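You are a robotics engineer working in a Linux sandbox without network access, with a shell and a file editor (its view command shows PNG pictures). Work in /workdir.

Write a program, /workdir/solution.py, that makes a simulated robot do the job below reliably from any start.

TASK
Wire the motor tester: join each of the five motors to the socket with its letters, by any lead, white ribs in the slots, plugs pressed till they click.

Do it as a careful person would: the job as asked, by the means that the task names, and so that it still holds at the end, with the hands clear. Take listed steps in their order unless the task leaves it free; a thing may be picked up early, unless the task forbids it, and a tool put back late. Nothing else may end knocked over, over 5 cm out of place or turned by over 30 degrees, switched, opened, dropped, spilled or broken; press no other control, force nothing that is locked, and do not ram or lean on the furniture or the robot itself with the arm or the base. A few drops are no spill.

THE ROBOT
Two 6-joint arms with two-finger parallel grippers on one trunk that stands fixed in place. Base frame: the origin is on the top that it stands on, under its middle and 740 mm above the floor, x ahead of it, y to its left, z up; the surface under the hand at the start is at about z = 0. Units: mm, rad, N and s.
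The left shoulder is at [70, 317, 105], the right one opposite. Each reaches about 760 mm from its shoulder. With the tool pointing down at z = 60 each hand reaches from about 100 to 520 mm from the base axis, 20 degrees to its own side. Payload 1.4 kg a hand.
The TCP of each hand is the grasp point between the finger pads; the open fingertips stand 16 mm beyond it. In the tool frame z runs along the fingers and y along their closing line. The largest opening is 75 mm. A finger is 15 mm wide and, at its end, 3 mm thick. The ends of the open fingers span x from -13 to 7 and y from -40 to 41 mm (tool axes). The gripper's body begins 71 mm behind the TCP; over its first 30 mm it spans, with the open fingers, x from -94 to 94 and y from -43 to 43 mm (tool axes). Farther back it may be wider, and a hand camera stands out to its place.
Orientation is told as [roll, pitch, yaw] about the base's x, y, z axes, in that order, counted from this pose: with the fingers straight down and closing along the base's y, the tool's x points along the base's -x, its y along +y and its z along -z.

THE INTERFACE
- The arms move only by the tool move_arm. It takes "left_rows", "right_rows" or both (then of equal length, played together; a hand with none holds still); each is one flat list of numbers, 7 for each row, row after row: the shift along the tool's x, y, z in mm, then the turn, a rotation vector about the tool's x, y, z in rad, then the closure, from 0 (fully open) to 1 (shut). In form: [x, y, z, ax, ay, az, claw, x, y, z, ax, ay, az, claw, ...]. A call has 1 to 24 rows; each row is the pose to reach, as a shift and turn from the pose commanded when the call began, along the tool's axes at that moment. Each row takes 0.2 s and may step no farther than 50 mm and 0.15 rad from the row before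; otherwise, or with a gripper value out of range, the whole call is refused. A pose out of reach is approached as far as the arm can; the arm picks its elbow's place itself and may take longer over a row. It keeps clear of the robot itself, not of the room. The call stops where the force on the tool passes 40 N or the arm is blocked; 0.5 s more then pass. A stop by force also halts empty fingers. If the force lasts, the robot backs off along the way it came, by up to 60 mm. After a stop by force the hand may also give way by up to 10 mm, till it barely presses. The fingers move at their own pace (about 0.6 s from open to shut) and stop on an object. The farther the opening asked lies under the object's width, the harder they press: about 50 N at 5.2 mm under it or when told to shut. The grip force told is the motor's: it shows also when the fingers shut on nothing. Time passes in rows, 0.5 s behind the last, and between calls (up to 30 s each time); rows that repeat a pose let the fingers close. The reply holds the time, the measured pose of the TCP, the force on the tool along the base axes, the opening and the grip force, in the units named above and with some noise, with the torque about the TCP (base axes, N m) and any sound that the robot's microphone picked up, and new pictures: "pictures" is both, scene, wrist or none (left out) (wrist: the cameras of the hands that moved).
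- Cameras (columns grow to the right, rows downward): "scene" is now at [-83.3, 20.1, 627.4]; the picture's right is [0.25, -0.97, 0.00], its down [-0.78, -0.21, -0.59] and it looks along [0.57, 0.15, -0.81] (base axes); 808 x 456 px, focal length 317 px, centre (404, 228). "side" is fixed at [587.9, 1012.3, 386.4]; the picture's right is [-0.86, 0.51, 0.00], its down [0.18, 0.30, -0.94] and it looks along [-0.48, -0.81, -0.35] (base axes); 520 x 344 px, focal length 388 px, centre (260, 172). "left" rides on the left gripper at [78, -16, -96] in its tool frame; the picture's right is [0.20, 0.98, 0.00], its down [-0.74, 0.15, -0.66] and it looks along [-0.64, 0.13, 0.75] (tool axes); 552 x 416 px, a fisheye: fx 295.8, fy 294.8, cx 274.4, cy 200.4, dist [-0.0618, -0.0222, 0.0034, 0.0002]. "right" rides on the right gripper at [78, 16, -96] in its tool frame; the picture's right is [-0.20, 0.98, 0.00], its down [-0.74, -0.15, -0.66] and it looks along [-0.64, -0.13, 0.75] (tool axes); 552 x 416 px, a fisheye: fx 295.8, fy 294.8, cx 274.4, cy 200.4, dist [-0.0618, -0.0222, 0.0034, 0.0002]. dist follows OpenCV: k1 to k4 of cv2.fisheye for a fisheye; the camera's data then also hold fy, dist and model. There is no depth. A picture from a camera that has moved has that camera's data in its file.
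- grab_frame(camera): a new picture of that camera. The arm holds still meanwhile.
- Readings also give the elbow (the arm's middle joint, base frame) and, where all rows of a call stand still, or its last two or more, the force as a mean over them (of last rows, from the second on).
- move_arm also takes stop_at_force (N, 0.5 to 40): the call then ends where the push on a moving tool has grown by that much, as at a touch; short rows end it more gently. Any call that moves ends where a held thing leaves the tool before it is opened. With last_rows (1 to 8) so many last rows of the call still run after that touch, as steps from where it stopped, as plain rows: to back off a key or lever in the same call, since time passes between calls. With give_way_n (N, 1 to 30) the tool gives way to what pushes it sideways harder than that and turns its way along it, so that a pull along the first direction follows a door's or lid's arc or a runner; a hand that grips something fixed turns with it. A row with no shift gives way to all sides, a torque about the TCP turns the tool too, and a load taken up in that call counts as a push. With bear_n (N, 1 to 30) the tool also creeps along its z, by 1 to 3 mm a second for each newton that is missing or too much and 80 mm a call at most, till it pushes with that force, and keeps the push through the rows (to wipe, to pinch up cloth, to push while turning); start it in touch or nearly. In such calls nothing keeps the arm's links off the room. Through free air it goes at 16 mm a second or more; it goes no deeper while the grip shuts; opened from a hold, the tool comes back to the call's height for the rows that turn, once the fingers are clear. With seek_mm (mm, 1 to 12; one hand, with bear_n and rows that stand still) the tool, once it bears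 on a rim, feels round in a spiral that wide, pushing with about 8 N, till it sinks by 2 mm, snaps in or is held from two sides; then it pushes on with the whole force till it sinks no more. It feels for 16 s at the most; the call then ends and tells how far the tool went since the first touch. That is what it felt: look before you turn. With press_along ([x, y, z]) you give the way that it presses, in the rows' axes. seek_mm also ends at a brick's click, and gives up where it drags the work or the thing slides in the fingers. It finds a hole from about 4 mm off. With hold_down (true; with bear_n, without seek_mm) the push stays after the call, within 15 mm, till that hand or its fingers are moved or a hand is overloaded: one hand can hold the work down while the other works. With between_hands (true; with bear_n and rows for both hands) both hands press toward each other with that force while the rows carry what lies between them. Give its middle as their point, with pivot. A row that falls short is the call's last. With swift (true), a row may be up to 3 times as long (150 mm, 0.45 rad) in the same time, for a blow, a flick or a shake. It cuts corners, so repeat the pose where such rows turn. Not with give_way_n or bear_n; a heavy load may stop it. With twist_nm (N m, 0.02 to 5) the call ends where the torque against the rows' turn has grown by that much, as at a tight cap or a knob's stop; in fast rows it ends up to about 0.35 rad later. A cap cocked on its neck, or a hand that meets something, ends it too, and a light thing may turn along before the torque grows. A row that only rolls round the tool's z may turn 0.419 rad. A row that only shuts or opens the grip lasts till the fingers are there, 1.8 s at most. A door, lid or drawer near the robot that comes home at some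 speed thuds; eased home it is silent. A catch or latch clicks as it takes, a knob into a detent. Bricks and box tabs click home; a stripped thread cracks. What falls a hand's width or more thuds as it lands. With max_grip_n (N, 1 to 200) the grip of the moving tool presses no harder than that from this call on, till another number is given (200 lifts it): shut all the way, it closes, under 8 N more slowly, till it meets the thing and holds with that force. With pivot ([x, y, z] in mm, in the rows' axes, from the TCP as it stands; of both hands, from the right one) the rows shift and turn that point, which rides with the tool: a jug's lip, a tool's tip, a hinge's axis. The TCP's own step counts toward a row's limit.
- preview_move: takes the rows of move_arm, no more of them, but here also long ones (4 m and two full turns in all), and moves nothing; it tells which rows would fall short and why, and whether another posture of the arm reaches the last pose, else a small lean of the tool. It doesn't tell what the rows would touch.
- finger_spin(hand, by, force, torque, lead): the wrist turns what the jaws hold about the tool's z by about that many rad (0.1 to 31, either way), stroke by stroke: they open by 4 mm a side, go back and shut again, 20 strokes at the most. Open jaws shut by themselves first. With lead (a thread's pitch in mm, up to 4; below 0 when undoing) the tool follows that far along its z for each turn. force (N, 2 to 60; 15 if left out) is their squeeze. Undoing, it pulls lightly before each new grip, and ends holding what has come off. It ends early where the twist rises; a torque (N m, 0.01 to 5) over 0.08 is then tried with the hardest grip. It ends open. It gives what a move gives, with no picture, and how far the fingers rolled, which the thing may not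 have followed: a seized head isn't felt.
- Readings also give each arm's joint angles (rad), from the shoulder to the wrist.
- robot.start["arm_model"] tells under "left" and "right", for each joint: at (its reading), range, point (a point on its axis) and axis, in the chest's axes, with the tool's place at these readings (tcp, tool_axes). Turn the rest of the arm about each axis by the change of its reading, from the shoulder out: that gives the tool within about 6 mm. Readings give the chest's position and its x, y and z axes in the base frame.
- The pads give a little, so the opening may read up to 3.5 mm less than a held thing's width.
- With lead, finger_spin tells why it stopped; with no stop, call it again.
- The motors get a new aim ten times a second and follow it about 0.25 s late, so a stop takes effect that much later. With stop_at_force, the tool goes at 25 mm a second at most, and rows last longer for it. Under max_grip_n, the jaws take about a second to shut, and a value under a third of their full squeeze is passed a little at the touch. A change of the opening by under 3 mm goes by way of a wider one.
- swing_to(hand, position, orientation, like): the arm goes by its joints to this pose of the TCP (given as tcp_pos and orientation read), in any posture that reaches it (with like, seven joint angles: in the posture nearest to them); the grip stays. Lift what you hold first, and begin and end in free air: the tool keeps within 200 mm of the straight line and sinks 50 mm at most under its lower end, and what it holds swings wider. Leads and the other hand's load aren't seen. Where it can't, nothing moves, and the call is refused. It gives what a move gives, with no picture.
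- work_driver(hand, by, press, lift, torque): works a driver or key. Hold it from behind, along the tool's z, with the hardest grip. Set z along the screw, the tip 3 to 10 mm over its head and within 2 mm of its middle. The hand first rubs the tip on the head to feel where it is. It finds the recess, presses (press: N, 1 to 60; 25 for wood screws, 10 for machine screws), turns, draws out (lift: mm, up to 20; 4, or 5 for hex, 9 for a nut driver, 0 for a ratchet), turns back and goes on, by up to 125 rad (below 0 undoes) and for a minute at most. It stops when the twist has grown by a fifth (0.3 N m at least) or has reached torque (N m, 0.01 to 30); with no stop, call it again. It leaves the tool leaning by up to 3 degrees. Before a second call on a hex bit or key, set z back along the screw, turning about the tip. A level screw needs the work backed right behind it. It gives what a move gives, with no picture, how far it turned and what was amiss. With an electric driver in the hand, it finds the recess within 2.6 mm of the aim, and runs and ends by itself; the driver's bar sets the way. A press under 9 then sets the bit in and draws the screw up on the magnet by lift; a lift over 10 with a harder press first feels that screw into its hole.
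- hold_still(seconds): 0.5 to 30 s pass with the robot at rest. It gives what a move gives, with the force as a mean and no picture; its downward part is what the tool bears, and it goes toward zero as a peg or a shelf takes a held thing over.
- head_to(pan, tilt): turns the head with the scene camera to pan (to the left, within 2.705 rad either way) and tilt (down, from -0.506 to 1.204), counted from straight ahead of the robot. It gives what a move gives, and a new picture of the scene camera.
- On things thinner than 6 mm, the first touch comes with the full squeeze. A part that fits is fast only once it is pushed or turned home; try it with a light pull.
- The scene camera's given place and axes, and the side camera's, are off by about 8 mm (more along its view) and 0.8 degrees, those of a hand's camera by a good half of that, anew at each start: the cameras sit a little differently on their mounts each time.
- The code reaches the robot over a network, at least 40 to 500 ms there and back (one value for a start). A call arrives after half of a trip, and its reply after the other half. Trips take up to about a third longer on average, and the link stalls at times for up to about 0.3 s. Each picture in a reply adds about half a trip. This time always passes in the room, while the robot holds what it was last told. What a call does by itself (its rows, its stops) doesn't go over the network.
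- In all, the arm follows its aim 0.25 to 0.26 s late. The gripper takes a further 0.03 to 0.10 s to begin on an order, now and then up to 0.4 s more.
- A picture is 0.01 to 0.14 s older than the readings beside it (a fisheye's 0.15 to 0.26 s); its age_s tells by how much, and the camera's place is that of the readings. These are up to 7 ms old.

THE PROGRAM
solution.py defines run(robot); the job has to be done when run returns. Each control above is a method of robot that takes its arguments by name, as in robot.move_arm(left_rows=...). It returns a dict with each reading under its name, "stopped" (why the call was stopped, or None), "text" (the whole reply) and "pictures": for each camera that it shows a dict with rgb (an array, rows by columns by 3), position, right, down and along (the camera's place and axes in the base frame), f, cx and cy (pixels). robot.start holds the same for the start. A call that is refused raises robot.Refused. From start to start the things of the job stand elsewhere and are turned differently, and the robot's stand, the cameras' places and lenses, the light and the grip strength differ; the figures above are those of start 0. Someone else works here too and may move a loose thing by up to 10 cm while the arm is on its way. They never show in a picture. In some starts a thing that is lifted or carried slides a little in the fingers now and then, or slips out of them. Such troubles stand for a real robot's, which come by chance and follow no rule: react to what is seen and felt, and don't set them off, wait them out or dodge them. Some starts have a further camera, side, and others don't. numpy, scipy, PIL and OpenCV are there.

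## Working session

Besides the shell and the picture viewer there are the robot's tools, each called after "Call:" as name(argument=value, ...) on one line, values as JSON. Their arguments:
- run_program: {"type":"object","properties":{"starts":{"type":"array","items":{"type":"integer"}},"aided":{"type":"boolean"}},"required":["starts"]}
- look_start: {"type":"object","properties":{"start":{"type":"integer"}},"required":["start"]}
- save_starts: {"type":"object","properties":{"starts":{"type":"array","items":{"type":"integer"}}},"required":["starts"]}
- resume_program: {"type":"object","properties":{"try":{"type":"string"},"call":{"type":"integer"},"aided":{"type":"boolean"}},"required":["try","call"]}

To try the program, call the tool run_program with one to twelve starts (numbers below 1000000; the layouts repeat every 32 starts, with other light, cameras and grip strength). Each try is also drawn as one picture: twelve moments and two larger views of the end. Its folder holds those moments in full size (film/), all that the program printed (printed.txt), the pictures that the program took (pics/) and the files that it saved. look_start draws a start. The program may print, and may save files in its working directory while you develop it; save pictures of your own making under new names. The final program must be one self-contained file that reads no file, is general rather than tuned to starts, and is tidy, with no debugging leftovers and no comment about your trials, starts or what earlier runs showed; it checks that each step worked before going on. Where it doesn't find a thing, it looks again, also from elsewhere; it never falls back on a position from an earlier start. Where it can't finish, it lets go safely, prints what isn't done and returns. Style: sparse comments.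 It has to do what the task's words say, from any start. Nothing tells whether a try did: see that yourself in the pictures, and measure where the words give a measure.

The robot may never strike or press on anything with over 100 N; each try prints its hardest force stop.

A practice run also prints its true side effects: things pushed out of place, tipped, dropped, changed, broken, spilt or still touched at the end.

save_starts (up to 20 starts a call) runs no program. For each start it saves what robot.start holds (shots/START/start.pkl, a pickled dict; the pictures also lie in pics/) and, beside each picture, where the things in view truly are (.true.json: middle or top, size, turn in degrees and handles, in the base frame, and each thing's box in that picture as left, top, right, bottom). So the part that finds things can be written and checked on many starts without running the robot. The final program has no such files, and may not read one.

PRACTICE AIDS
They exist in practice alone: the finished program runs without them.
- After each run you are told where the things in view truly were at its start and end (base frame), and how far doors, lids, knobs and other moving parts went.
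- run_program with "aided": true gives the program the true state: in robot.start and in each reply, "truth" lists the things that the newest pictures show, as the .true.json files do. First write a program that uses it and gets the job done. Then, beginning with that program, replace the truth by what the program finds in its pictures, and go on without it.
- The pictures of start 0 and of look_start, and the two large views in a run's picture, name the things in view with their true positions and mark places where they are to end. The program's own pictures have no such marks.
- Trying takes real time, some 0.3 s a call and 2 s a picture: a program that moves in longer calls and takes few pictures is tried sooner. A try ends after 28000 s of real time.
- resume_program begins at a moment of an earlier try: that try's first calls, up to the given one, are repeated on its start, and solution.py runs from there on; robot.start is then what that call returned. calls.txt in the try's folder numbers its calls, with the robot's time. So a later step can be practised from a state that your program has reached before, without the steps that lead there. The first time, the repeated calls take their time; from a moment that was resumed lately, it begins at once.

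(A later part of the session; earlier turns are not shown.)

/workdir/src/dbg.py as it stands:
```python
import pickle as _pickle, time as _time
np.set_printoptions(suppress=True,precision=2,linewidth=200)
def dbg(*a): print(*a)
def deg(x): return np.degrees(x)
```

```bash
cd /workdir; ls; wc -l src/*.py; cat b.sh; cat dev.py; cat show.py
```

```text
b.sh
ba.pkl
ba.py
ba2.pkl
ba2.py
boards.pkl
dev.py
fitfinger.py
fitplug.py
mk.sh
obs.pkl
pics
runs
shots
show.py
solution.py
src
start0
t1.py
t2.py
t3.py
t4.py
t5.py
util.py
v
   46 src/arm0.py
   33 src/base0.py
  181 src/board.py
    4 src/dbg.py
   40 src/exp0.py
   52 src/geo.py
    2 src/k0.py
  105 src/s0_geo.py
   92 src/s1_vis.py
  119 src/s2_board.py
  113 src/s3_plug.py
  160 src/s4_arm.py
  104 src/vis.py
   22 src/x0.py
   53 src/x1.py
   26 src/x2.py
 1152 total
#!/bin/bash
# dev build: parts + debug helpers + stdin
cd /workdir; cat src/s[0-9]*.py src/dbg.py - > solution.py
import glob,json,pickle,sys,time
for f in sorted(glob.glob('/workdir/src/s[0-9]*.py'))+['/workdir/src/dbg.py']: exec(compile(open(f).read(),f,'exec'))
def load(p):
    p=p.replace('.png','')
    c=json.load(open(p+'.json')); c['rgb']=cv2.cvtColor(cv2.imread(p+'.png'),cv2.COLOR_BGR2RGB); return c
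def mosaic(ims,n,out='/workdir/v/a.png'):
    h=max(i.shape[0] for i in ims); w=max(i.shape[1] for i in ims); M=np.zeros(((len(ims)+n-1)//n*h,n*w,3),np.uint8)
    for k,i in enumerate(ims):
        if i.ndim==2: i=cv2.cvtColor(i,cv2.COLOR_GRAY2BGR)
        M[k//n*h:k//n*h+i.shape[0],k%n*w:k%n*w+i.shape[1]]=i
    cv2.imwrite(out,M)
def draw(v,P,r=45,s=4,text='',parts=None):
    m=v.pixels(P[:3,3]).round().astype(int); im=cv2.copyMakeBorder(v.cam['rgb'][...,::-1],r,r,r,r,0); m=np.clip(m,0,np.array(v.cam['rgb'].shape[1::-1])-1)
    t=cv2.resize(im[m[1]:m[1]+2*r,m[0]:m[0]+2*r],None,fx=s,fy=s,interpolation=cv2.INTER_CUBIC); X=v.X@P
    for V in parts or PLUG+[RELIEF]+[RIB]*int(-X[:3,0]@X[:3,3]>0):
        h=hull(v.cam,apply(X,V)); cv2.polylines(t,[np.int32(((h[1]-m+r+.5)*s-.5)*16)],True,(0,255,255),1,cv2.LINE_AA,4)
    cv2.putText(t,text,(3,14),0,.5,(255,255,255),1); return t
import sys,glob
from util import *
# show.py run pattern-list [scale] [ncol] [x0,y0,x1,y1]
run=glob.glob(f'runs/{sys.argv[1]}*')[0]; fs=[]
for p in sys.argv[2].split(','): fs+=sorted(glob.glob(f'{run}/pics/{p}*.png'))
s=float(sys.argv[3]) if len(sys.argv)>3 else 1; n=int(sys.argv[4]) if len(sys.argv)>4 else 3
b=[int(v) for v in sys.argv[5].split(',')] if len(sys.argv)>5 else None
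ims=[]
for f in fs:
    im=cv2.imread(f)
    if b and 'left' in f: im=im[b[1]:b[3],b[0]:b[2]]
    im=cv2.resize(im,None,fx=s,fy=s,interpolation=cv2.INTER_CUBIC if s>1 else cv2.INTER_AREA); cv2.putText(im,f.split('/')[-1][:-4],(3,14),0,.5,(0,0,255),1); ims.append(im)
mosaic(ims,n,'v/a.png')
```

```bash
cd /workdir; cat src/s0_geo.py src/s1_vis.py src/s2_board.py
```

```text
"""Wires the motor tester with the left arm.

Each plug is picked up where it lies, stood upright between the fingers against the end of the socket box,
and pressed into its socket under the hand camera. All poses are in the tester's frame (mm, rad).
"""
import cv2
import numpy as np
from scipy.spatial.transform import Rotation

UP = np.array([0.0, 0.0, 1.0])
rad = np.radians
norm = np.linalg.norm


# ---------------------------------------------------------------- geometry
def rot(v):
    return cv2.Rodrigues(np.asarray(v, float))[0]


def rotvec(R):
    return Rotation.from_matrix(R).as_rotvec()


def pose(R=None, p=(0, 0, 0)):
    M = np.eye(4)
    M[:3, 3] = p
    if R is not None:
        M[:3, :3] = R
    return M


def inv(M):
    return pose(M[:3, :3].T, -M[:3, :3].T @ M[:3, 3])


def apply(M, P):
    return np.asarray(P, float) @ M[:3, :3].T + M[:3, 3]


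def twist(x):
    return pose(rot(x[3:6]), x[:3])


def untwist(M):
    return np.r_[M[:3, 3], rotvec(M[:3, :3])]


def shifted(M, d):
    return pose(M[:3, :3], M[:3, 3] + d)


def unit(v):
    return np.asarray(v, float) / (norm(v) + 1e-12)


def axes(x, z):
    """Rotation with this z axis and its x axis as near to x as can be."""
    z = unit(z)
    x = unit(x - (x @ z) * z)
    return np.array([x, np.cross(z, x), z]).T


def leaning(heading, lean):
    """Tool pointing down with the camera towards `heading`; a positive lean swings the fingertips that way."""
    h = unit([heading[0], heading[1], 0.0])
    return axes(UP * np.sin(lean) + h * np.cos(lean), h * np.sin(lean) - UP * np.cos(lean))


def camera_pose(cam):
    return pose(axes(np.array(cam['right'], float), cam['along']), cam['position'])


def project(cam, P):
    P = np.asarray(P, float)
    if 'dist' not in cam:
        return P[..., :2] / np.maximum(P[..., 2:], 1e-3) * cam['f'] + [cam['cx'], cam['cy']]
    r = np.hypot(P[..., 0], P[..., 1]) + 1e-9
    t = np.minimum(np.arctan2(r, P[..., 2]), 1.5)
    d = t * np.polyval([*cam['dist'][::-1], 1], t * t) / r
    return np.stack([cam['f'] * d * P[..., 0] + cam['cx'], cam['fy'] * d * P[..., 1] + cam['cy']], -1)


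def ray(cam, U):
    U = np.asarray(U, float)
    x, y = (U[..., 0] - cam['cx']) / cam['f'], (U[..., 1] - cam['cy']) / cam.get('fy', cam['f'])
    d = np.hypot(x, y) + 1e-9
    t = np.arctan(d)
    if 'dist' in cam:
        for _ in range(10):
            t = d / np.polyval([*cam['dist'][::-1], 1], np.minimum(t * t, 2.2))
    return np.stack([np.sin(t) * x / d, np.sin(t) * y / d, np.cos(t)], -1)


def gauss_newton(residual, x, robust=0, scale=1.0, rounds=4):
    """Least squares; the first `robust` residuals get Cauchy weights. Gives x, the residuals and the weighted Jacobian."""
    x = np.array(x, float)
    for _ in range(rounds):
        r = residual(x)
        w = np.ones(len(r))
        w[:robust] = (1 + (r[:robust] / scale) ** 2) ** -0.5
        J = np.array([(residual(x + 1e-5 * e) - r) / 1e-5 for e in np.eye(len(x))]).T * w[:, None]
        x -= np.linalg.solve(J.T @ J + 1e-9 * np.eye(len(x)), J.T @ (r * w))
    return x, residual(x), J


# ---------------------------------------------------------------- outlines
HUES = {'red': (0.80, 0.28), 'orange': (0.56, -0.42), 'yellow': (0.04, -0.66), 'green': (-0.58, -0.26), 'blue': (-0.48, 0.86)}

def chroma(rgb):
    v = np.log(np.maximum(rgb, 0) + 8.0)
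    return np.stack([v[..., 0] - v[..., 1], v[..., 2] - v[..., 1]], -1)

def bench_colour(rgb):
    small = rgb[::4, ::4].astype(np.float32)
    hsv = cv2.cvtColor(small / 255, cv2.COLOR_RGB2HSV)
    m = (hsv[..., 0] > 22) & (hsv[..., 0] < 55) & (hsv[..., 1] > 0.28) & (hsv[..., 1] < 0.62) & (hsv[..., 2] > 0.4)
    return np.median(small[m], 0) if m.sum() > 300 else None

def likeness(rgb, colour, bench):
    """0..1: how much each pixel looks like a plug of this colour."""
    d = chroma(rgb) - chroma(bench)
    goal = np.array(HUES[colour])
    grey = -chroma(bench) * 0.65
    a, b = d - grey, goal - grey
    if colour == 'yellow':
        a, b = d, goal
    along = a @ b / (b @ b)
    across = np.abs(a @ np.array([-b[1], b[0]])) / (b @ b)
    start = {'yellow': 0.28, 'orange': 0.5}.get(colour, 0.3)
    fan = 0.3 if colour in ('red', 'orange') else 0.45
    like = np.clip((along - start) / 0.2, 0, 1) * np.clip((fan - across / np.maximum(along, 0.5)) / 0.1 + 0.5, 0, 1)
    return like * np.clip(np.ptp(rgb, axis=-1) / (0.035 * bench[0]) - 1, 0, 1)

def sample(image, U):
    U = U.astype(np.float32)
    flat = U.reshape(len(U), -1, 2)
    out = cv2.remap(image, flat[..., 0], flat[..., 1], cv2.INTER_LINEAR, borderMode=cv2.BORDER_REPLICATE)
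    return out.reshape(U.shape[:-1] + image.shape[2:])

def hull(cam, P):
    U = project(cam, P)
    i = cv2.convexHull(U.astype(np.float32), returnPoints=False).ravel()
    e = np.roll(U[i], -1, 0) - U[i]
    length = norm(e, axis=1) + 1e-9
    return i, U[i], np.c_[e[:, 1], -e[:, 0]] / length[:, None], length

def outside(h, U):
    """Signed distance in pixels from a convex outline."""
    return (U @ h[2].T - (h[1] * h[2]).sum(1)).max(-1)

def outline(cam, X, parts, hidden=(), step=2.0):
    """Points (part's frame) on the joint outline of convex parts, and their outward normals in the picture."""
    hulls = [hull(cam, apply(X, V)) for V in parts]
    points, normals = [np.zeros((0, 3))], [np.zeros((0, 2))]
    for k, (V, (i, _, n, length)) in enumerate(zip(parts, hulls)):
        for a, b, nn, l in zip(V[i], V[np.roll(i, -1)], n, length):
            if l < 3:
                continue
            m = max(1, int((l - 2) / step))
            t = (1 + (l - 2) * (np.arange(m) + 0.5) / m) / l
            P = a + t[:, None] * (b - a)
            U = project(cam, apply(X, P))
            keep = np.ones(m, bool)
            for j, h in enumerate(hulls):
                if j != k:
                    keep &= outside(h, U + nn * 1.5) > 0.8
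            for h in hidden:
                keep &= outside(h, U - nn) > 0.5
            points.append(P[keep])
            normals.append(np.tile(nn, (keep.sum(), 1)))
    return np.concatenate(points), np.concatenate(normals)

def find_edges(image, like, U, N, reach):
    """Offsets along N at which `like` falls off, refined on the colours; and the strength of each."""
    t = np.arange(-reach - 2, reach + 2.01, 0.5)
    L = sample(like, U[:, None] + t[:, None] * N[:, None])
    S = np.cumsum(np.pad(L, ((0, 0), (1, 0))), 1)
    k = np.arange(4, len(t) - 4)
    fall = ((S[:, k] - S[:, k - 4]) - (S[:, k + 5] - S[:, k + 1])) / 4
    best = np.argmax(fall - 0.15 * (t[k] / reach) ** 2, 1)
    at, strength = t[k][best], fall[np.arange(len(U)), best]
    s = np.arange(-2, 2.01, 0.5)
    for _ in range(2):
        I = sample(image, U[:, None] + (at[:, None] + s)[..., None] * N[:, None])
        inner, outer = I[:, :2].mean(1), I[:, -2:].mean(1)
        d = inner - outer
        mix = ((I - outer[:, None]) * d[:, None]).sum(-1) / ((d * d).sum(-1)[:, None] + 1)
        at = at + np.clip(np.clip(mix[:, 1:-1], -0.1, 1.1).sum(1) * 0.5 - 1.75, -0.7, 0.7)
    return at, strength

def block(x, y, z, bevel=0.0):
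    P = [[a, b, c] for c in z for a, b in
         [(x[0] + bevel, y[0]), (x[1] - bevel, y[0]), (x[1], y[0] + bevel), (x[1], y[1] - bevel),
          (x[1] - bevel, y[1]), (x[0] + bevel, y[1]), (x[0], y[1] - bevel), (x[0], y[0] + bevel)]]
    return np.array(P, float)


# ---------------------------------------------------------------- the tester
GLYPHS = {
    'X': (0.92, [[(0, 0), (.23, 0), (.92, 1), (.69, 1)], [(0, 1), (.23, 1), (.92, 0), (.69, 0)]]),
    'Y': (0.92, [[(0, 1), (.23, 1), (.46, .58), (.69, 1), (.92, 1), (.56, .42), (.56, 0), (.36, 0), (.36, .42)]]),
    'E': (0.80, [[(0, 0), (.8, 0), (.8, .165), (.2, .165), (.2, .425), (.74, .425), (.74, .585), (.2, .585),
                  (.2, .835), (.78, .835), (.78, 1), (0, 1)]]),
    'Z': (0.82, [[(0, 0), (.82, 0), (.82, .165), (.24, .165), (.78, .85), (.78, 1), (.04, 1), (.04, .835),
                  (.54, .835), (0, .15)]]),
    'L': (0.76, [[(0, 0), (.76, 0), (.76, .165), (.2, .165), (.2, 1), (0, 1)]]),
    'R': (0.92, [[(0, 0), (.2, 0), (.2, .38), (.45, .38), (.68, 0), (.92, 0), (.65, .42), (.8, .52), (.86, .7),
                  (.8, .88), (.68, .97), (.5, 1), (0, 1), (0, .84), (.52, .84), (.62, .79), (.65, .69), (.62, .59),
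                  (.52, .54), (.2, .54), (.2, .84), (0, .84)]])}
MOTOR_NAMES = ('ZL', 'X', 'E', 'Y', 'ZR')
BOX_NAMES = ('X', 'Y', 'ZL', 'ZR', 'E')
SOCKETS = {('motor', k): np.array([55.5, 70.0 * (2 - k), 59.5]) for k in range(5)}
SOCKETS.update({('box', k): np.array([-55.0, 50.0 * (2 - k), 41.8]) for k in range(5)})
FLAT = np.array([[0, -1.0, 0], [-1.0, 0, 0]])
UPRIGHT = np.array([[0, -1.0, 0], [0, 0, -1.0]])
PX = 2

def stencil(width, height, shapes):
    """Grey picture, PX pixels to the mm, of (polygon in mm, grey) shapes."""
    W, H = round(width * PX), round(height * PX)
    im = np.zeros((H * 8, W * 8), np.uint8)
    for polygon, grey in shapes:
        cv2.fillPoly(im, [np.int32(np.round(np.array(polygon) * [8 * PX, -8 * PX] + [W * 4 - 0.5, H * 4 - 0.5]))], grey)
    return cv2.GaussianBlur(cv2.resize(im, (W, H), interpolation=cv2.INTER_AREA).astype(np.float32), (0, 0), 0.8)

def oblong(w, h, y=0.0): return [(-w / 2, y - h / 2), (w / 2, y - h / 2), (w / 2, y + h / 2), (-w / 2, y + h / 2)]

def label(text, w, h, size, ground, margin):
    shapes = [(oblong(99, 99), ground), (oblong(w, h), 230)]
    x = -(sum(GLYPHS[c][0] + 0.13 for c in text) - 0.13) / 2
    for c in text:
        shapes += [((np.array(p) + [x, -0.5]) * size, 40) for p in GLYPHS[c][1]]
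        x += GLYPHS[c][0] + 0.13
    return stencil(w + 2 * margin, h + 2 * margin, shapes)

def plate_label(text): return label(text, 30, 22, {'ZL': 14.7, 'ZR': 13.3}.get(text, 17.5), 180, 1.5)

def box_label(text): return label(text, 30.4, 20.2, {'ZL': 14.6, 'ZR': 13.3}.get(text, 16.1), 60, 2.5)

RIM = stencil(21, 16, [(oblong(99, 99), 70), (oblong(18.6, 13.6), 220), (oblong(14, 9.4), 130), (oblong(4, 3, -5.4), 140)])

def landmarks(motor_names, box_names):
    """(place, axes, stencil, least score, weight) of everything on the tester that is tracked."""
    marks = [(np.array([17.0, 70 * (2 - k), 4.0]), FLAT, plate_label(n), 0.66, 1.0) for k, n in enumerate(motor_names)]
    marks += [(np.array([-85.2, 50 * (2 - k), 31.1]), FLAT, box_label(n), 0.66, 1.0) for k, n in enumerate(box_names)]
    marks += [(np.array([42.3, 70 * (2 - k), 27.0]), UPRIGHT,
               label(n, 30, 23, {'ZL': 14.7, 'ZR': 13.3}.get(n, 19), 230, 0), 0.66, 0.5) for k, n in enumerate(motor_names)]
    return marks + [(p, FLAT, RIM, 0.6, 0.5) for p in SOCKETS.values()]

def unwarp(cam, image, X, centre, axes, W, H, px=PX):
    a, b = (np.arange(W) - (W - 1) / 2) / px, (np.arange(H) - (H - 1) / 2) / px
    U = project(cam, apply(X, centre + a[None, :, None] * axes[0] + b[:, None, None] * axes[1])).astype(np.float32)
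    return cv2.remap(image, U[..., 0], U[..., 1], cv2.INTER_LINEAR)

def search_board(cam, marks, centre=(300.0, 270.0), span=(140, 220)):
    grey = cv2.cvtColor(cam['rgb'], cv2.COLOR_RGB2GRAY).astype(np.float32)
    best = (0.0, None)
    stencils = [cv2.GaussianBlur(cv2.resize(m[2], None, fx=0.25, fy=0.25, interpolation=cv2.INTER_AREA), (0, 0), 0.6) for m in marks[:10]]
    for yaw in np.radians(np.arange(-20, 21, 2.0)):
        B = pose(rot([0, 0, yaw]), [*centre, 0])
        votes = 0
        for m, t in zip(marks, stencils):
            seen = unwarp(cam, grey, inv(camera_pose(cam)) @ B, m[0], FLAT, span[1] + t.shape[1], span[0] + t.shape[0], 0.5)
            score = np.nan_to_num(cv2.matchTemplate(seen + 0.01, t, cv2.TM_CCOEFF_NORMED))
            votes = votes + np.maximum(cv2.dilate(score, np.ones((3, 3))) - 0.45, 0)
        _, top, _, (x, y) = cv2.minMaxLoc(cv2.GaussianBlur(votes, (0, 0), 0.8))
        if top > best[0]:
            best = top, B @ pose(p=np.array([x - span[1] / 2, y - span[0] / 2]) * 2 @ FLAT)
    return best

def match_mark(cam, grey, X, mark, reach):
    """Score and pixel of the best match within `reach` mm of where the pose X puts the mark."""
    centre, axes, t = mark[:3]
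    P = apply(X, centre)
    u, slant = project(cam, P), -(X[:3, :3] @ np.cross(axes[1], axes[0])) @ P / norm(P)
    if slant < 0.15 or P[2] < 20 or not (-reach < u[0] < grey.shape[1] + reach and -reach < u[1] < grey.shape[0] + reach):
        return 0.0, None
    k = int(reach * PX)
    seen = unwarp(cam, grey, X, centre, axes, t.shape[1] + 2 * k, t.shape[0] + 2 * k)
    size = norm(project(cam, apply(X, centre + axes)) - u, axis=1)
    blur = np.clip(0.7 * PX / size - 0.5, 0.01, 5)
    r = cv2.matchTemplate(seen + 0.01, cv2.GaussianBlur(t, (0, 0), blur[0], sigmaY=blur[1]), cv2.TM_CCOEFF_NORMED)
    _, score, _, (x, y) = cv2.minMaxLoc(np.nan_to_num(r))
    if not (0 < x < 2 * k and 0 < y < 2 * k):
        return 0.0, None
    dx = (r[y, x - 1] - r[y, x + 1]) / (2 * (r[y, x - 1] + r[y, x + 1] - 2 * score) - 1e-9)
    dy = (r[y - 1, x] - r[y + 1, x]) / (2 * (r[y - 1, x] + r[y + 1, x] - 2 * score) - 1e-9)
    return score, project(cam, apply(X, centre + np.array([x + dx - k, y + dy - k]) / PX @ axes))

def track_board(cam, X, marks, reach, doubt):
    """The tester's pose in the camera's frame, starting from X, which may be off by `doubt` (mm, rad).

    Gives the pose, its information matrix and the number of marks that agree; None if it isn't seen.
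    """
    grey = cv2.cvtColor(cam['rgb'], cv2.COLOR_RGB2GRAY).astype(np.float32)
    x, spread = np.zeros(6), np.repeat(doubt, 3)
    for r in ([reach] if reach > 5 else []) + [4, 2]:
        Y = twist(x) @ X
        found = [(m, match_mark(cam, grey, Y, m, r)) for m in (marks[:10] if r > 9 else marks)]
        found = [(m[0], u, m[4] * min(1, (s - m[3]) / 0.15 + 0.3)) for m, (s, u) in found if s > m[3]]
        if len(found) < 2:
            return None
        P, U, W = (np.array(v) for v in zip(*found))
        if r > 5:
            D = U - project(cam, apply(Y, P))
            near = norm(D[:, None] - D, axis=-1) < 4 + 0.35 * r
            P, U, W = (v[near[np.argmax(near @ W)]] for v in (P, U, W))

        def residual(x):
            return np.r_[((project(cam, apply(twist(x) @ X, P)) - U) * W[:, None]).ravel() / 0.2, x / spread]
        for scale in (30, 6, 2):
            x, res, J = gauss_newton(residual, x, 2 * len(P), scale, 2)
    agree = (norm(res[:-6].reshape(-1, 2), axis=1) * 0.2 / W < 1.0).sum()
    return (twist(x) @ X, J[:-6].T @ J[:-6], agree) if agree >= (4 if reach > 9 else 2) else None
```

```bash
cd /workdir; cat src/s3_plug.py src/s4_arm.py src/dbg.py
```

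```text
# ---------------------------------------------------------------- plugs and fingers
PLUG = [block((-6.3, 6.3), (-8.05, 8.05), (-16, 6), 1.25), block((-4.1, 4.1), (-6.9, 6.9), (6, 16), 0.4),
        block((0, 5.7), (-1.6, 1.6), (6, 16))]
RELIEF = block((-2.8, 2.8), (-2.8, 2.8), (-26, -16), 1.5)
RIB = np.array([[6.35, y, z] for y in (-1.83, 1.83) for z in (-14.75, 5.2)])

def finger(width, side, sections=((16, -4.6, 2.76), (-2, -20.8, 5.9))):
    return np.array([[x, side * (width / 2 + y), z] for z, back, thick in sections for x in (6.55, back) for y in (0.1, thick)])

def finger_hulls(cam, X, width, sides=(-1, 1)):
    return [hull(cam, apply(X, finger(width, side, sections))) for side in sides
            for sections in (((16, -4.6, 2.76), (-2, -20.8, 5.9)), ((-2, -20.8, 5.9), (-55, -55, 26)))]

def fit_fingers(cam, rgb, X, width):
    """Pose of the tool in the camera's frame from the outlines of the fingertips, and the share of them found."""
    image, bench = rgb.astype(np.float32), bench_colour(rgb)
    dark = np.clip((0.5 - image[..., 0] / bench[0]) / 0.15 + 0.5, 0, 1).astype(np.float32)
    def edge_points(X, side):
        P, N = outline(cam, X, [finger(width, side)], step=1.5)
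        return P[P[:, 2] > -1.9], N[P[:, 2] > -1.9]
    shifts = np.stack(np.meshgrid(np.arange(-28, 29.0), np.arange(-28, 29.0)), -1).reshape(-1, 1, 2)
    tips, seen = np.array([[6.5, side * (width / 2 + 1), 14] for side in (-1, 1)]), []
    for side, tip in zip((-1, 1), tips):
        P, N = edge_points(X, side)
        U = project(cam, apply(X, P))
        score = (sample(dark, U - 1.5 * N + shifts) - sample(dark, U + 2 * N + shifts)).mean(1)
        seen.append(project(cam, apply(X, tip)) + shifts[score.argmax(), 0])
    place = lambda x: pose(rot(x[3:]), np.zeros(3)) @ X @ pose(p=x[:3])
    prior = lambda x: x * [0.05, 0.05, 0.05, 60, 60, 60]
    x = gauss_newton(lambda x: np.r_[(project(cam, apply(place(x), tips)) - seen).ravel(), prior(x) * 3], np.zeros(6), 0, 1)[0]
    for reach in (4, 2, 2):
        P, N = (np.concatenate(v) for v in zip(*[edge_points(place(x), side) for side in (-1, 1)]))
        U = project(cam, apply(place(x), P))
        at, strength = find_edges(image, dark, U, N, reach)
        k = strength > 0.5
        E = (U + at[:, None] * N)[k]
        x, r, _ = gauss_newton(lambda x: np.r_[((project(cam, apply(place(x), P[k])) - E) * N[k]).sum(1), prior(x)], x, k.sum(), 0.5)
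    return place(x), (np.abs(r[:-6]) < 0.6).sum() / len(P)


class View:
    """A picture with the pose of its camera and the outlines of what hides part of it."""

    def __init__(self, cam, C, bench, hidden=()):
        self.cam, self.C, self.X, self.bench, self.hidden = cam, C, inv(C), bench, hidden
        self.image, self.likes = cam['rgb'].astype(np.float32), {}

    def like(self, colour):
        if colour not in self.likes:
            self.likes[colour] = likeness(self.image, colour, self.bench).astype(np.float32)
        return self.likes[colour]

    def pixels(self, P):
        return project(self.cam, apply(self.X, P))

    def plug_edges(self, colour, P, reach):
        """Points on the plug's outline and its rib's, their normals, the pixels found for them, and which way they grow."""
        X, like, found = self.X @ P, self.like(colour), []
        facing = -X[:3, 0] @ X[:3, 3] > 0.3 * norm(X[:3, 3])
        for parts, inside, grow in [(PLUG, like, 1)] + [([RIB], 1 - like, 0)] * int(facing):
            points, N = outline(self.cam, X, parts, self.hidden)
            if len(points):
                U = project(self.cam, apply(X, points))
                at, strength = find_edges(self.image, inside, U, N, reach if grow else min(reach, 3))
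                found.append(np.c_[points, N, U + at[:, None] * N, np.full(len(at), grow)][strength > 0.35])
        return np.concatenate(found + [np.zeros((0, 8))])

    def plug_match(self, colour, P):
        """0..1: how well the picture shows a plug of this colour with the pose P."""
        X, S = self.X @ P, 3
        U = project(self.cam, apply(X, np.concatenate(PLUG + [RELIEF])))
        low, high = np.maximum(U.min(0) - 6, 0).astype(int), np.minimum(U.max(0) + 7, self.image.shape[1::-1]).astype(int)
        if (high - low).min() < 8:
            return 0.0

        def mask(outlines):
            m = np.zeros(((high - low) * S)[::-1], np.uint8)
            for U in outlines:
                cv2.fillConvexPoly(m, np.int32(((U - low + 0.5) * S - 0.5) * 16), 255, shift=4)
            return cv2.resize(m, tuple(high - low), interpolation=cv2.INTER_AREA) / 255.0
        body, rib, relief = (mask(hull(self.cam, apply(X, V))[1] for V in parts) for parts in (PLUG, [RIB], [RELIEF]))
        rib *= -X[:3, 0] @ apply(X, RIB[0]) > 0
        if X[:3, 2] @ apply(X, [0, 0, -16]) > 0:
            body *= 1 - relief
        relief *= 1 - body
        shown = 1 - mask(h[1] for h in self.hidden)
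        box = slice(low[1], high[1]), slice(low[0], high[0])
        like, want = self.like(colour)[box] * shown, body * (1 - rib) * shown
        near = cv2.dilate(np.uint8(body > 0.5), np.ones((9, 9), np.uint8))
        light = self.image[box].max(-1) / self.bench[0]
        weight = (near + 2 * cv2.dilate(rib, np.ones((3, 3)))) * np.clip(light / 0.08 - 1, 0.2, 1)
        overlap = (np.minimum(like, want) * weight).sum() / ((np.maximum(like, want) * weight).sum() + 20)
        return overlap * (0.85 + 0.15 * (((light < 0.42) * relief * shown).sum() + 2) / ((relief * shown).sum() + 4))


def fit_plug(views, colour, place, x, prior, reaches=(6, 3, 2, 2)):
    """Fit x so that a plug with the pose place(x) lies on its edges in the views. Gives x and how well it matches."""
    x = np.r_[x, 0]
    for reach in reaches:
        edges = [v.plug_edges(colour, place(x[:-1]), reach) for v in views]
        count = sum(len(e) for e in edges)
        if count < 10:
            return x[:-1], 0.0

        def residual(x):
            P = place(x[:-1])
            gaps = [((v.pixels(apply(P, e[:, :3])) - e[:, 5:7]) * e[:, 3:5]).sum(1) + x[-1] * e[:, 7] for v, e in zip(views, edges)]
            return np.concatenate(gaps + [prior(x[:-1]), x[-1:] * 2])
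        x = gauss_newton(residual, x, count, 0.25 * reach, 2)[0]
    fit_plug.grow = x[-1]  # dbg
    return x[:-1], np.mean([v.plug_match(colour, place(x[:-1])) for v in views])


# ---------------------------------------------------------------- the arm
JOINTS = [0, 1, 3, 4, 5, 6]
FRICTION = np.array([5.0, 9.0, 10.0, 7.0, 7.0, 7.0]) / 1000
MASSES = [(1, 0.8), (1, 0.4), (2, 0.5), (2, 0.4), (3, 0.4), (5, 0.9)]


class Chain:
    """The left arm's kinematics as its motors read them, in the base frame."""

    def __init__(self, start):
        model, chest = start['arm_model']['left'], np.array(start['chest position'], float)
        self.zero, self.range, self.points, self.axes = (np.array(model[k], float)[JOINTS] for k in ('at', 'range', 'point', 'axis'))
        self.points += chest
        self.axes /= norm(self.axes, axis=1, keepdims=True)
        self.tool = pose(axes(np.array(model['tool_axes'][0]), model['tool_axes'][2]), chest + model['tcp'])

    def links(self, q):
        M, A, P = np.eye(4), [], []
        for axis, point, angle in zip(self.axes, self.points, q - self.zero):
            A.append(M[:3, :3] @ axis)
            P.append(M[:3, :3] @ point + M[:3, 3])
            R = rot(axis * angle)
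            M = M @ pose(R, point - R @ point)
        return M @ self.tool, np.array(A), np.array(P)

    def forward(self, q):
        return self.links(q)[0]

    def inverse(self, G, q):
        """Joint angles near q that give G, whatever the joints' ranges; None if there are none."""
        for _ in range(40):
            M, A, P = self.links(q)
            miss = np.r_[(G[:3, 3] - M[:3, 3]) / 200, rotvec(G[:3, :3] @ M[:3, :3].T)]
            if np.abs(miss).max() < 1e-4:
                return q
            J = np.vstack([np.cross(A, M[:3, 3] - P).T / 200, A.T])
            step = np.linalg.solve(J.T @ J + 1e-4 * np.eye(6), J.T @ miss)
            q = q + step * min(1, 0.5 / np.abs(step).max())
        return None

    def load(self, q):
        """Rough torque of the arm's own weight at each joint."""
        M, A, P = self.links(q)
        centres = [(P[1] + P[2]) / 2, P[2], (P[2] + P[3]) / 2, P[3], P[4], apply(M, [0, 0, -110])]
        levers = np.array(centres)[:, None] - P
        weights = np.array([[m * (k <= last) for k in range(6)] for last, m in MASSES]) * 9.81e-3
        return (weights * (levers[..., 0] * A[:, 1] - levers[..., 1] * A[:, 0])).sum(0)


class Calibration:
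    """Where the tool and its camera truly are, fitted to the hand camera's views of the tester.

    Unknowns: the base's pose, the joints' offsets, their sag under load and the camera's mount.
    """
    MEAN = np.r_[0, 0, 0, 0, 0.012, 0, np.zeros(6), 0.001, 0.003, 0.007, 0.015, np.zeros(6)]
    SPREAD = np.r_[20, 12, 5, 0.008, 0.008, 0.03, 0.01, 0.015, 0.025, 0.07, 0.035, 0.035,
                   0.0005, 0.002, 0.005, 0.006, 0.8, 0.8, 0.8, 0.007, 0.007, 0.007]
    SCATTER = np.diag(np.repeat([0.5, 0.0025], 3) ** 2)

    def __init__(self, chain, board, mount):
        self.chain, self.board, self.first_mount, self.views = chain, board, mount, []
        self.x = np.zeros(len(self.MEAN))
        self.base, self.offsets, self.sag, self.mount = self.unpack(self.x)

    def unpack(self, x):
        mount = self.first_mount @ pose(rot(x[19:22]))
        return inv(self.board) @ twist(x[:6]), x[6:12], np.r_[0, x[12:16], 0], shifted(mount, x[16:19])

    def tool(self, q):
        return self.base @ self.chain.forward(q + self.offsets + self.sag * self.chain.load(q))

    def joints(self, G, q):
        true = self.chain.inverse(inv(self.base) @ G, q + self.offsets)
        return None if true is None else true - self.offsets - self.sag * self.chain.load(true - self.offsets)

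    def add(self, q, X, information):
        values, vectors = np.linalg.eigh(information @ np.linalg.inv(np.eye(6) + self.SCATTER @ information))
        self.views.append((q, self.chain.load(q), inv(X), (vectors * np.sqrt(np.maximum(values, 0))).T))
        self.views = self.views[:8] + self.views[8:][-24:]

        def residual(x):
            base, offsets, sag, mount = self.unpack(x)
            misses = [root @ untwist(inv(base @ self.chain.forward(q + offsets + sag * load) @ mount) @ seen)
                      for q, load, seen, root in self.views]
            return np.r_[np.ravel(misses), (x - self.MEAN) / self.SPREAD]
        few = len(self.views) < 5
        self.x = gauss_newton(residual, self.x, 6 * len(self.views), 30 if few else 3, 4 if few else 1)[0]
        self.base, self.offsets, self.sag, self.mount = self.unpack(self.x)


class Arm:
    def __init__(self, robot, board):
        self.robot, self.chain = robot, Chain(robot.start)
        self.q = np.array(robot.start['left_joint angles'])[JOINTS]
        self.read(robot.start)
        self.command, self.claw = self.q, 1 - min(self.width, 75) / 75
        mount = inv(self.chain.forward(self.q)) @ camera_pose(robot.start['pictures']['left'])
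        self.calibration = Calibration(self.chain, board, mount)

    def read(self, reply):
        R = Rotation.from_euler('xyz', reply['left_orientation']).as_matrix() @ np.diag([-1.0, 1, -1])
        q = np.array(reply['left_joint angles'])[JOINTS]
        exact = self.chain.inverse(pose(R, reply['left_tcp_pos']), q)
        self.q = q if exact is None else exact
        self.width, self.force, self.reply = reply['left_grip_width'], np.array(reply['left_contact_force']), reply
        self.picture = reply['pictures'].get('left')

    @property
    def tool(self):
        return self.calibration.tool(self.q)

    def rows(self, path):
        back = inv(self.chain.forward(self.command))
        return [float(v) for q in path for v in (*untwist(back @ self.chain.forward(q)), self.claw)]

    def follow(self, path, width=None, look=False, rest=0, **options):
        """Run through these joint angles. False if the arm was stopped or fell short."""
        if width is not None:
            self.claw = 1 - width / 75
        path = list(path) + [path[-1]] * (rest + look)
        while path:
            part, path = path[:24], path[24:]
            pictures = {'pictures': 'wrist'} if look and not path else {}
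            self.read(self.robot.move_arm(left_rows=self.rows(part), **pictures, **options))
            self.command = part[-1]
            if self.reply['stopped'] or 'out of reach' in self.reply['text']:
                dbg('STOP', self.reply['stopped'], [l for l in self.reply['text'].split('\n') if 'reach' in l])
                self.command = self.q
                return False
        return True

    def between(self, a, b, step=35.0, turn=0.13):
        """Joint angles from a to b, close enough to each other to be rows."""
        n = 1
        while True:
            path = [a + (b - a) * k / n for k in range(n + 1)]
            poses = [self.chain.forward(q) for q in path]
            moves = np.array([untwist(inv(u) @ v) for u, v in zip(poses, poses[1:])])
            over = max(norm(moves[:, :3], axis=1).max() / step, norm(moves[:, 3:], axis=1).max() / turn)
            if over <= 1:
                return path[1:]
            n = max(n + 1, int(n * over))

    def limited(self, q):
        return np.clip(q, self.chain.range[:, 0] + 0.004, self.chain.range[:, 1] - 0.004)

    def ahead(self, q, start):
        """The command that brings the joints from `start` to rest at q, friction allowed for."""
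        return self.limited(q + FRICTION * np.clip((q - start) / 0.0015, -1, 1))

    def go(self, poses, step=35.0, turn=0.13, **options):
        """Move through these poses of the tool."""
        path, last = [self.command], self.q
        for G in poses:
            q = self.calibration.joints(G, last)
            if q is None:
                return False
            path += self.between(path[-1], self.ahead(q, last), step, turn)
            last = q
        return self.follow(path[1:], **options)
import pickle as _pickle, time as _time
np.set_printoptions(suppress=True,precision=2,linewidth=200)
def dbg(*a): print(*a)
def deg(x): return np.degrees(x)
```

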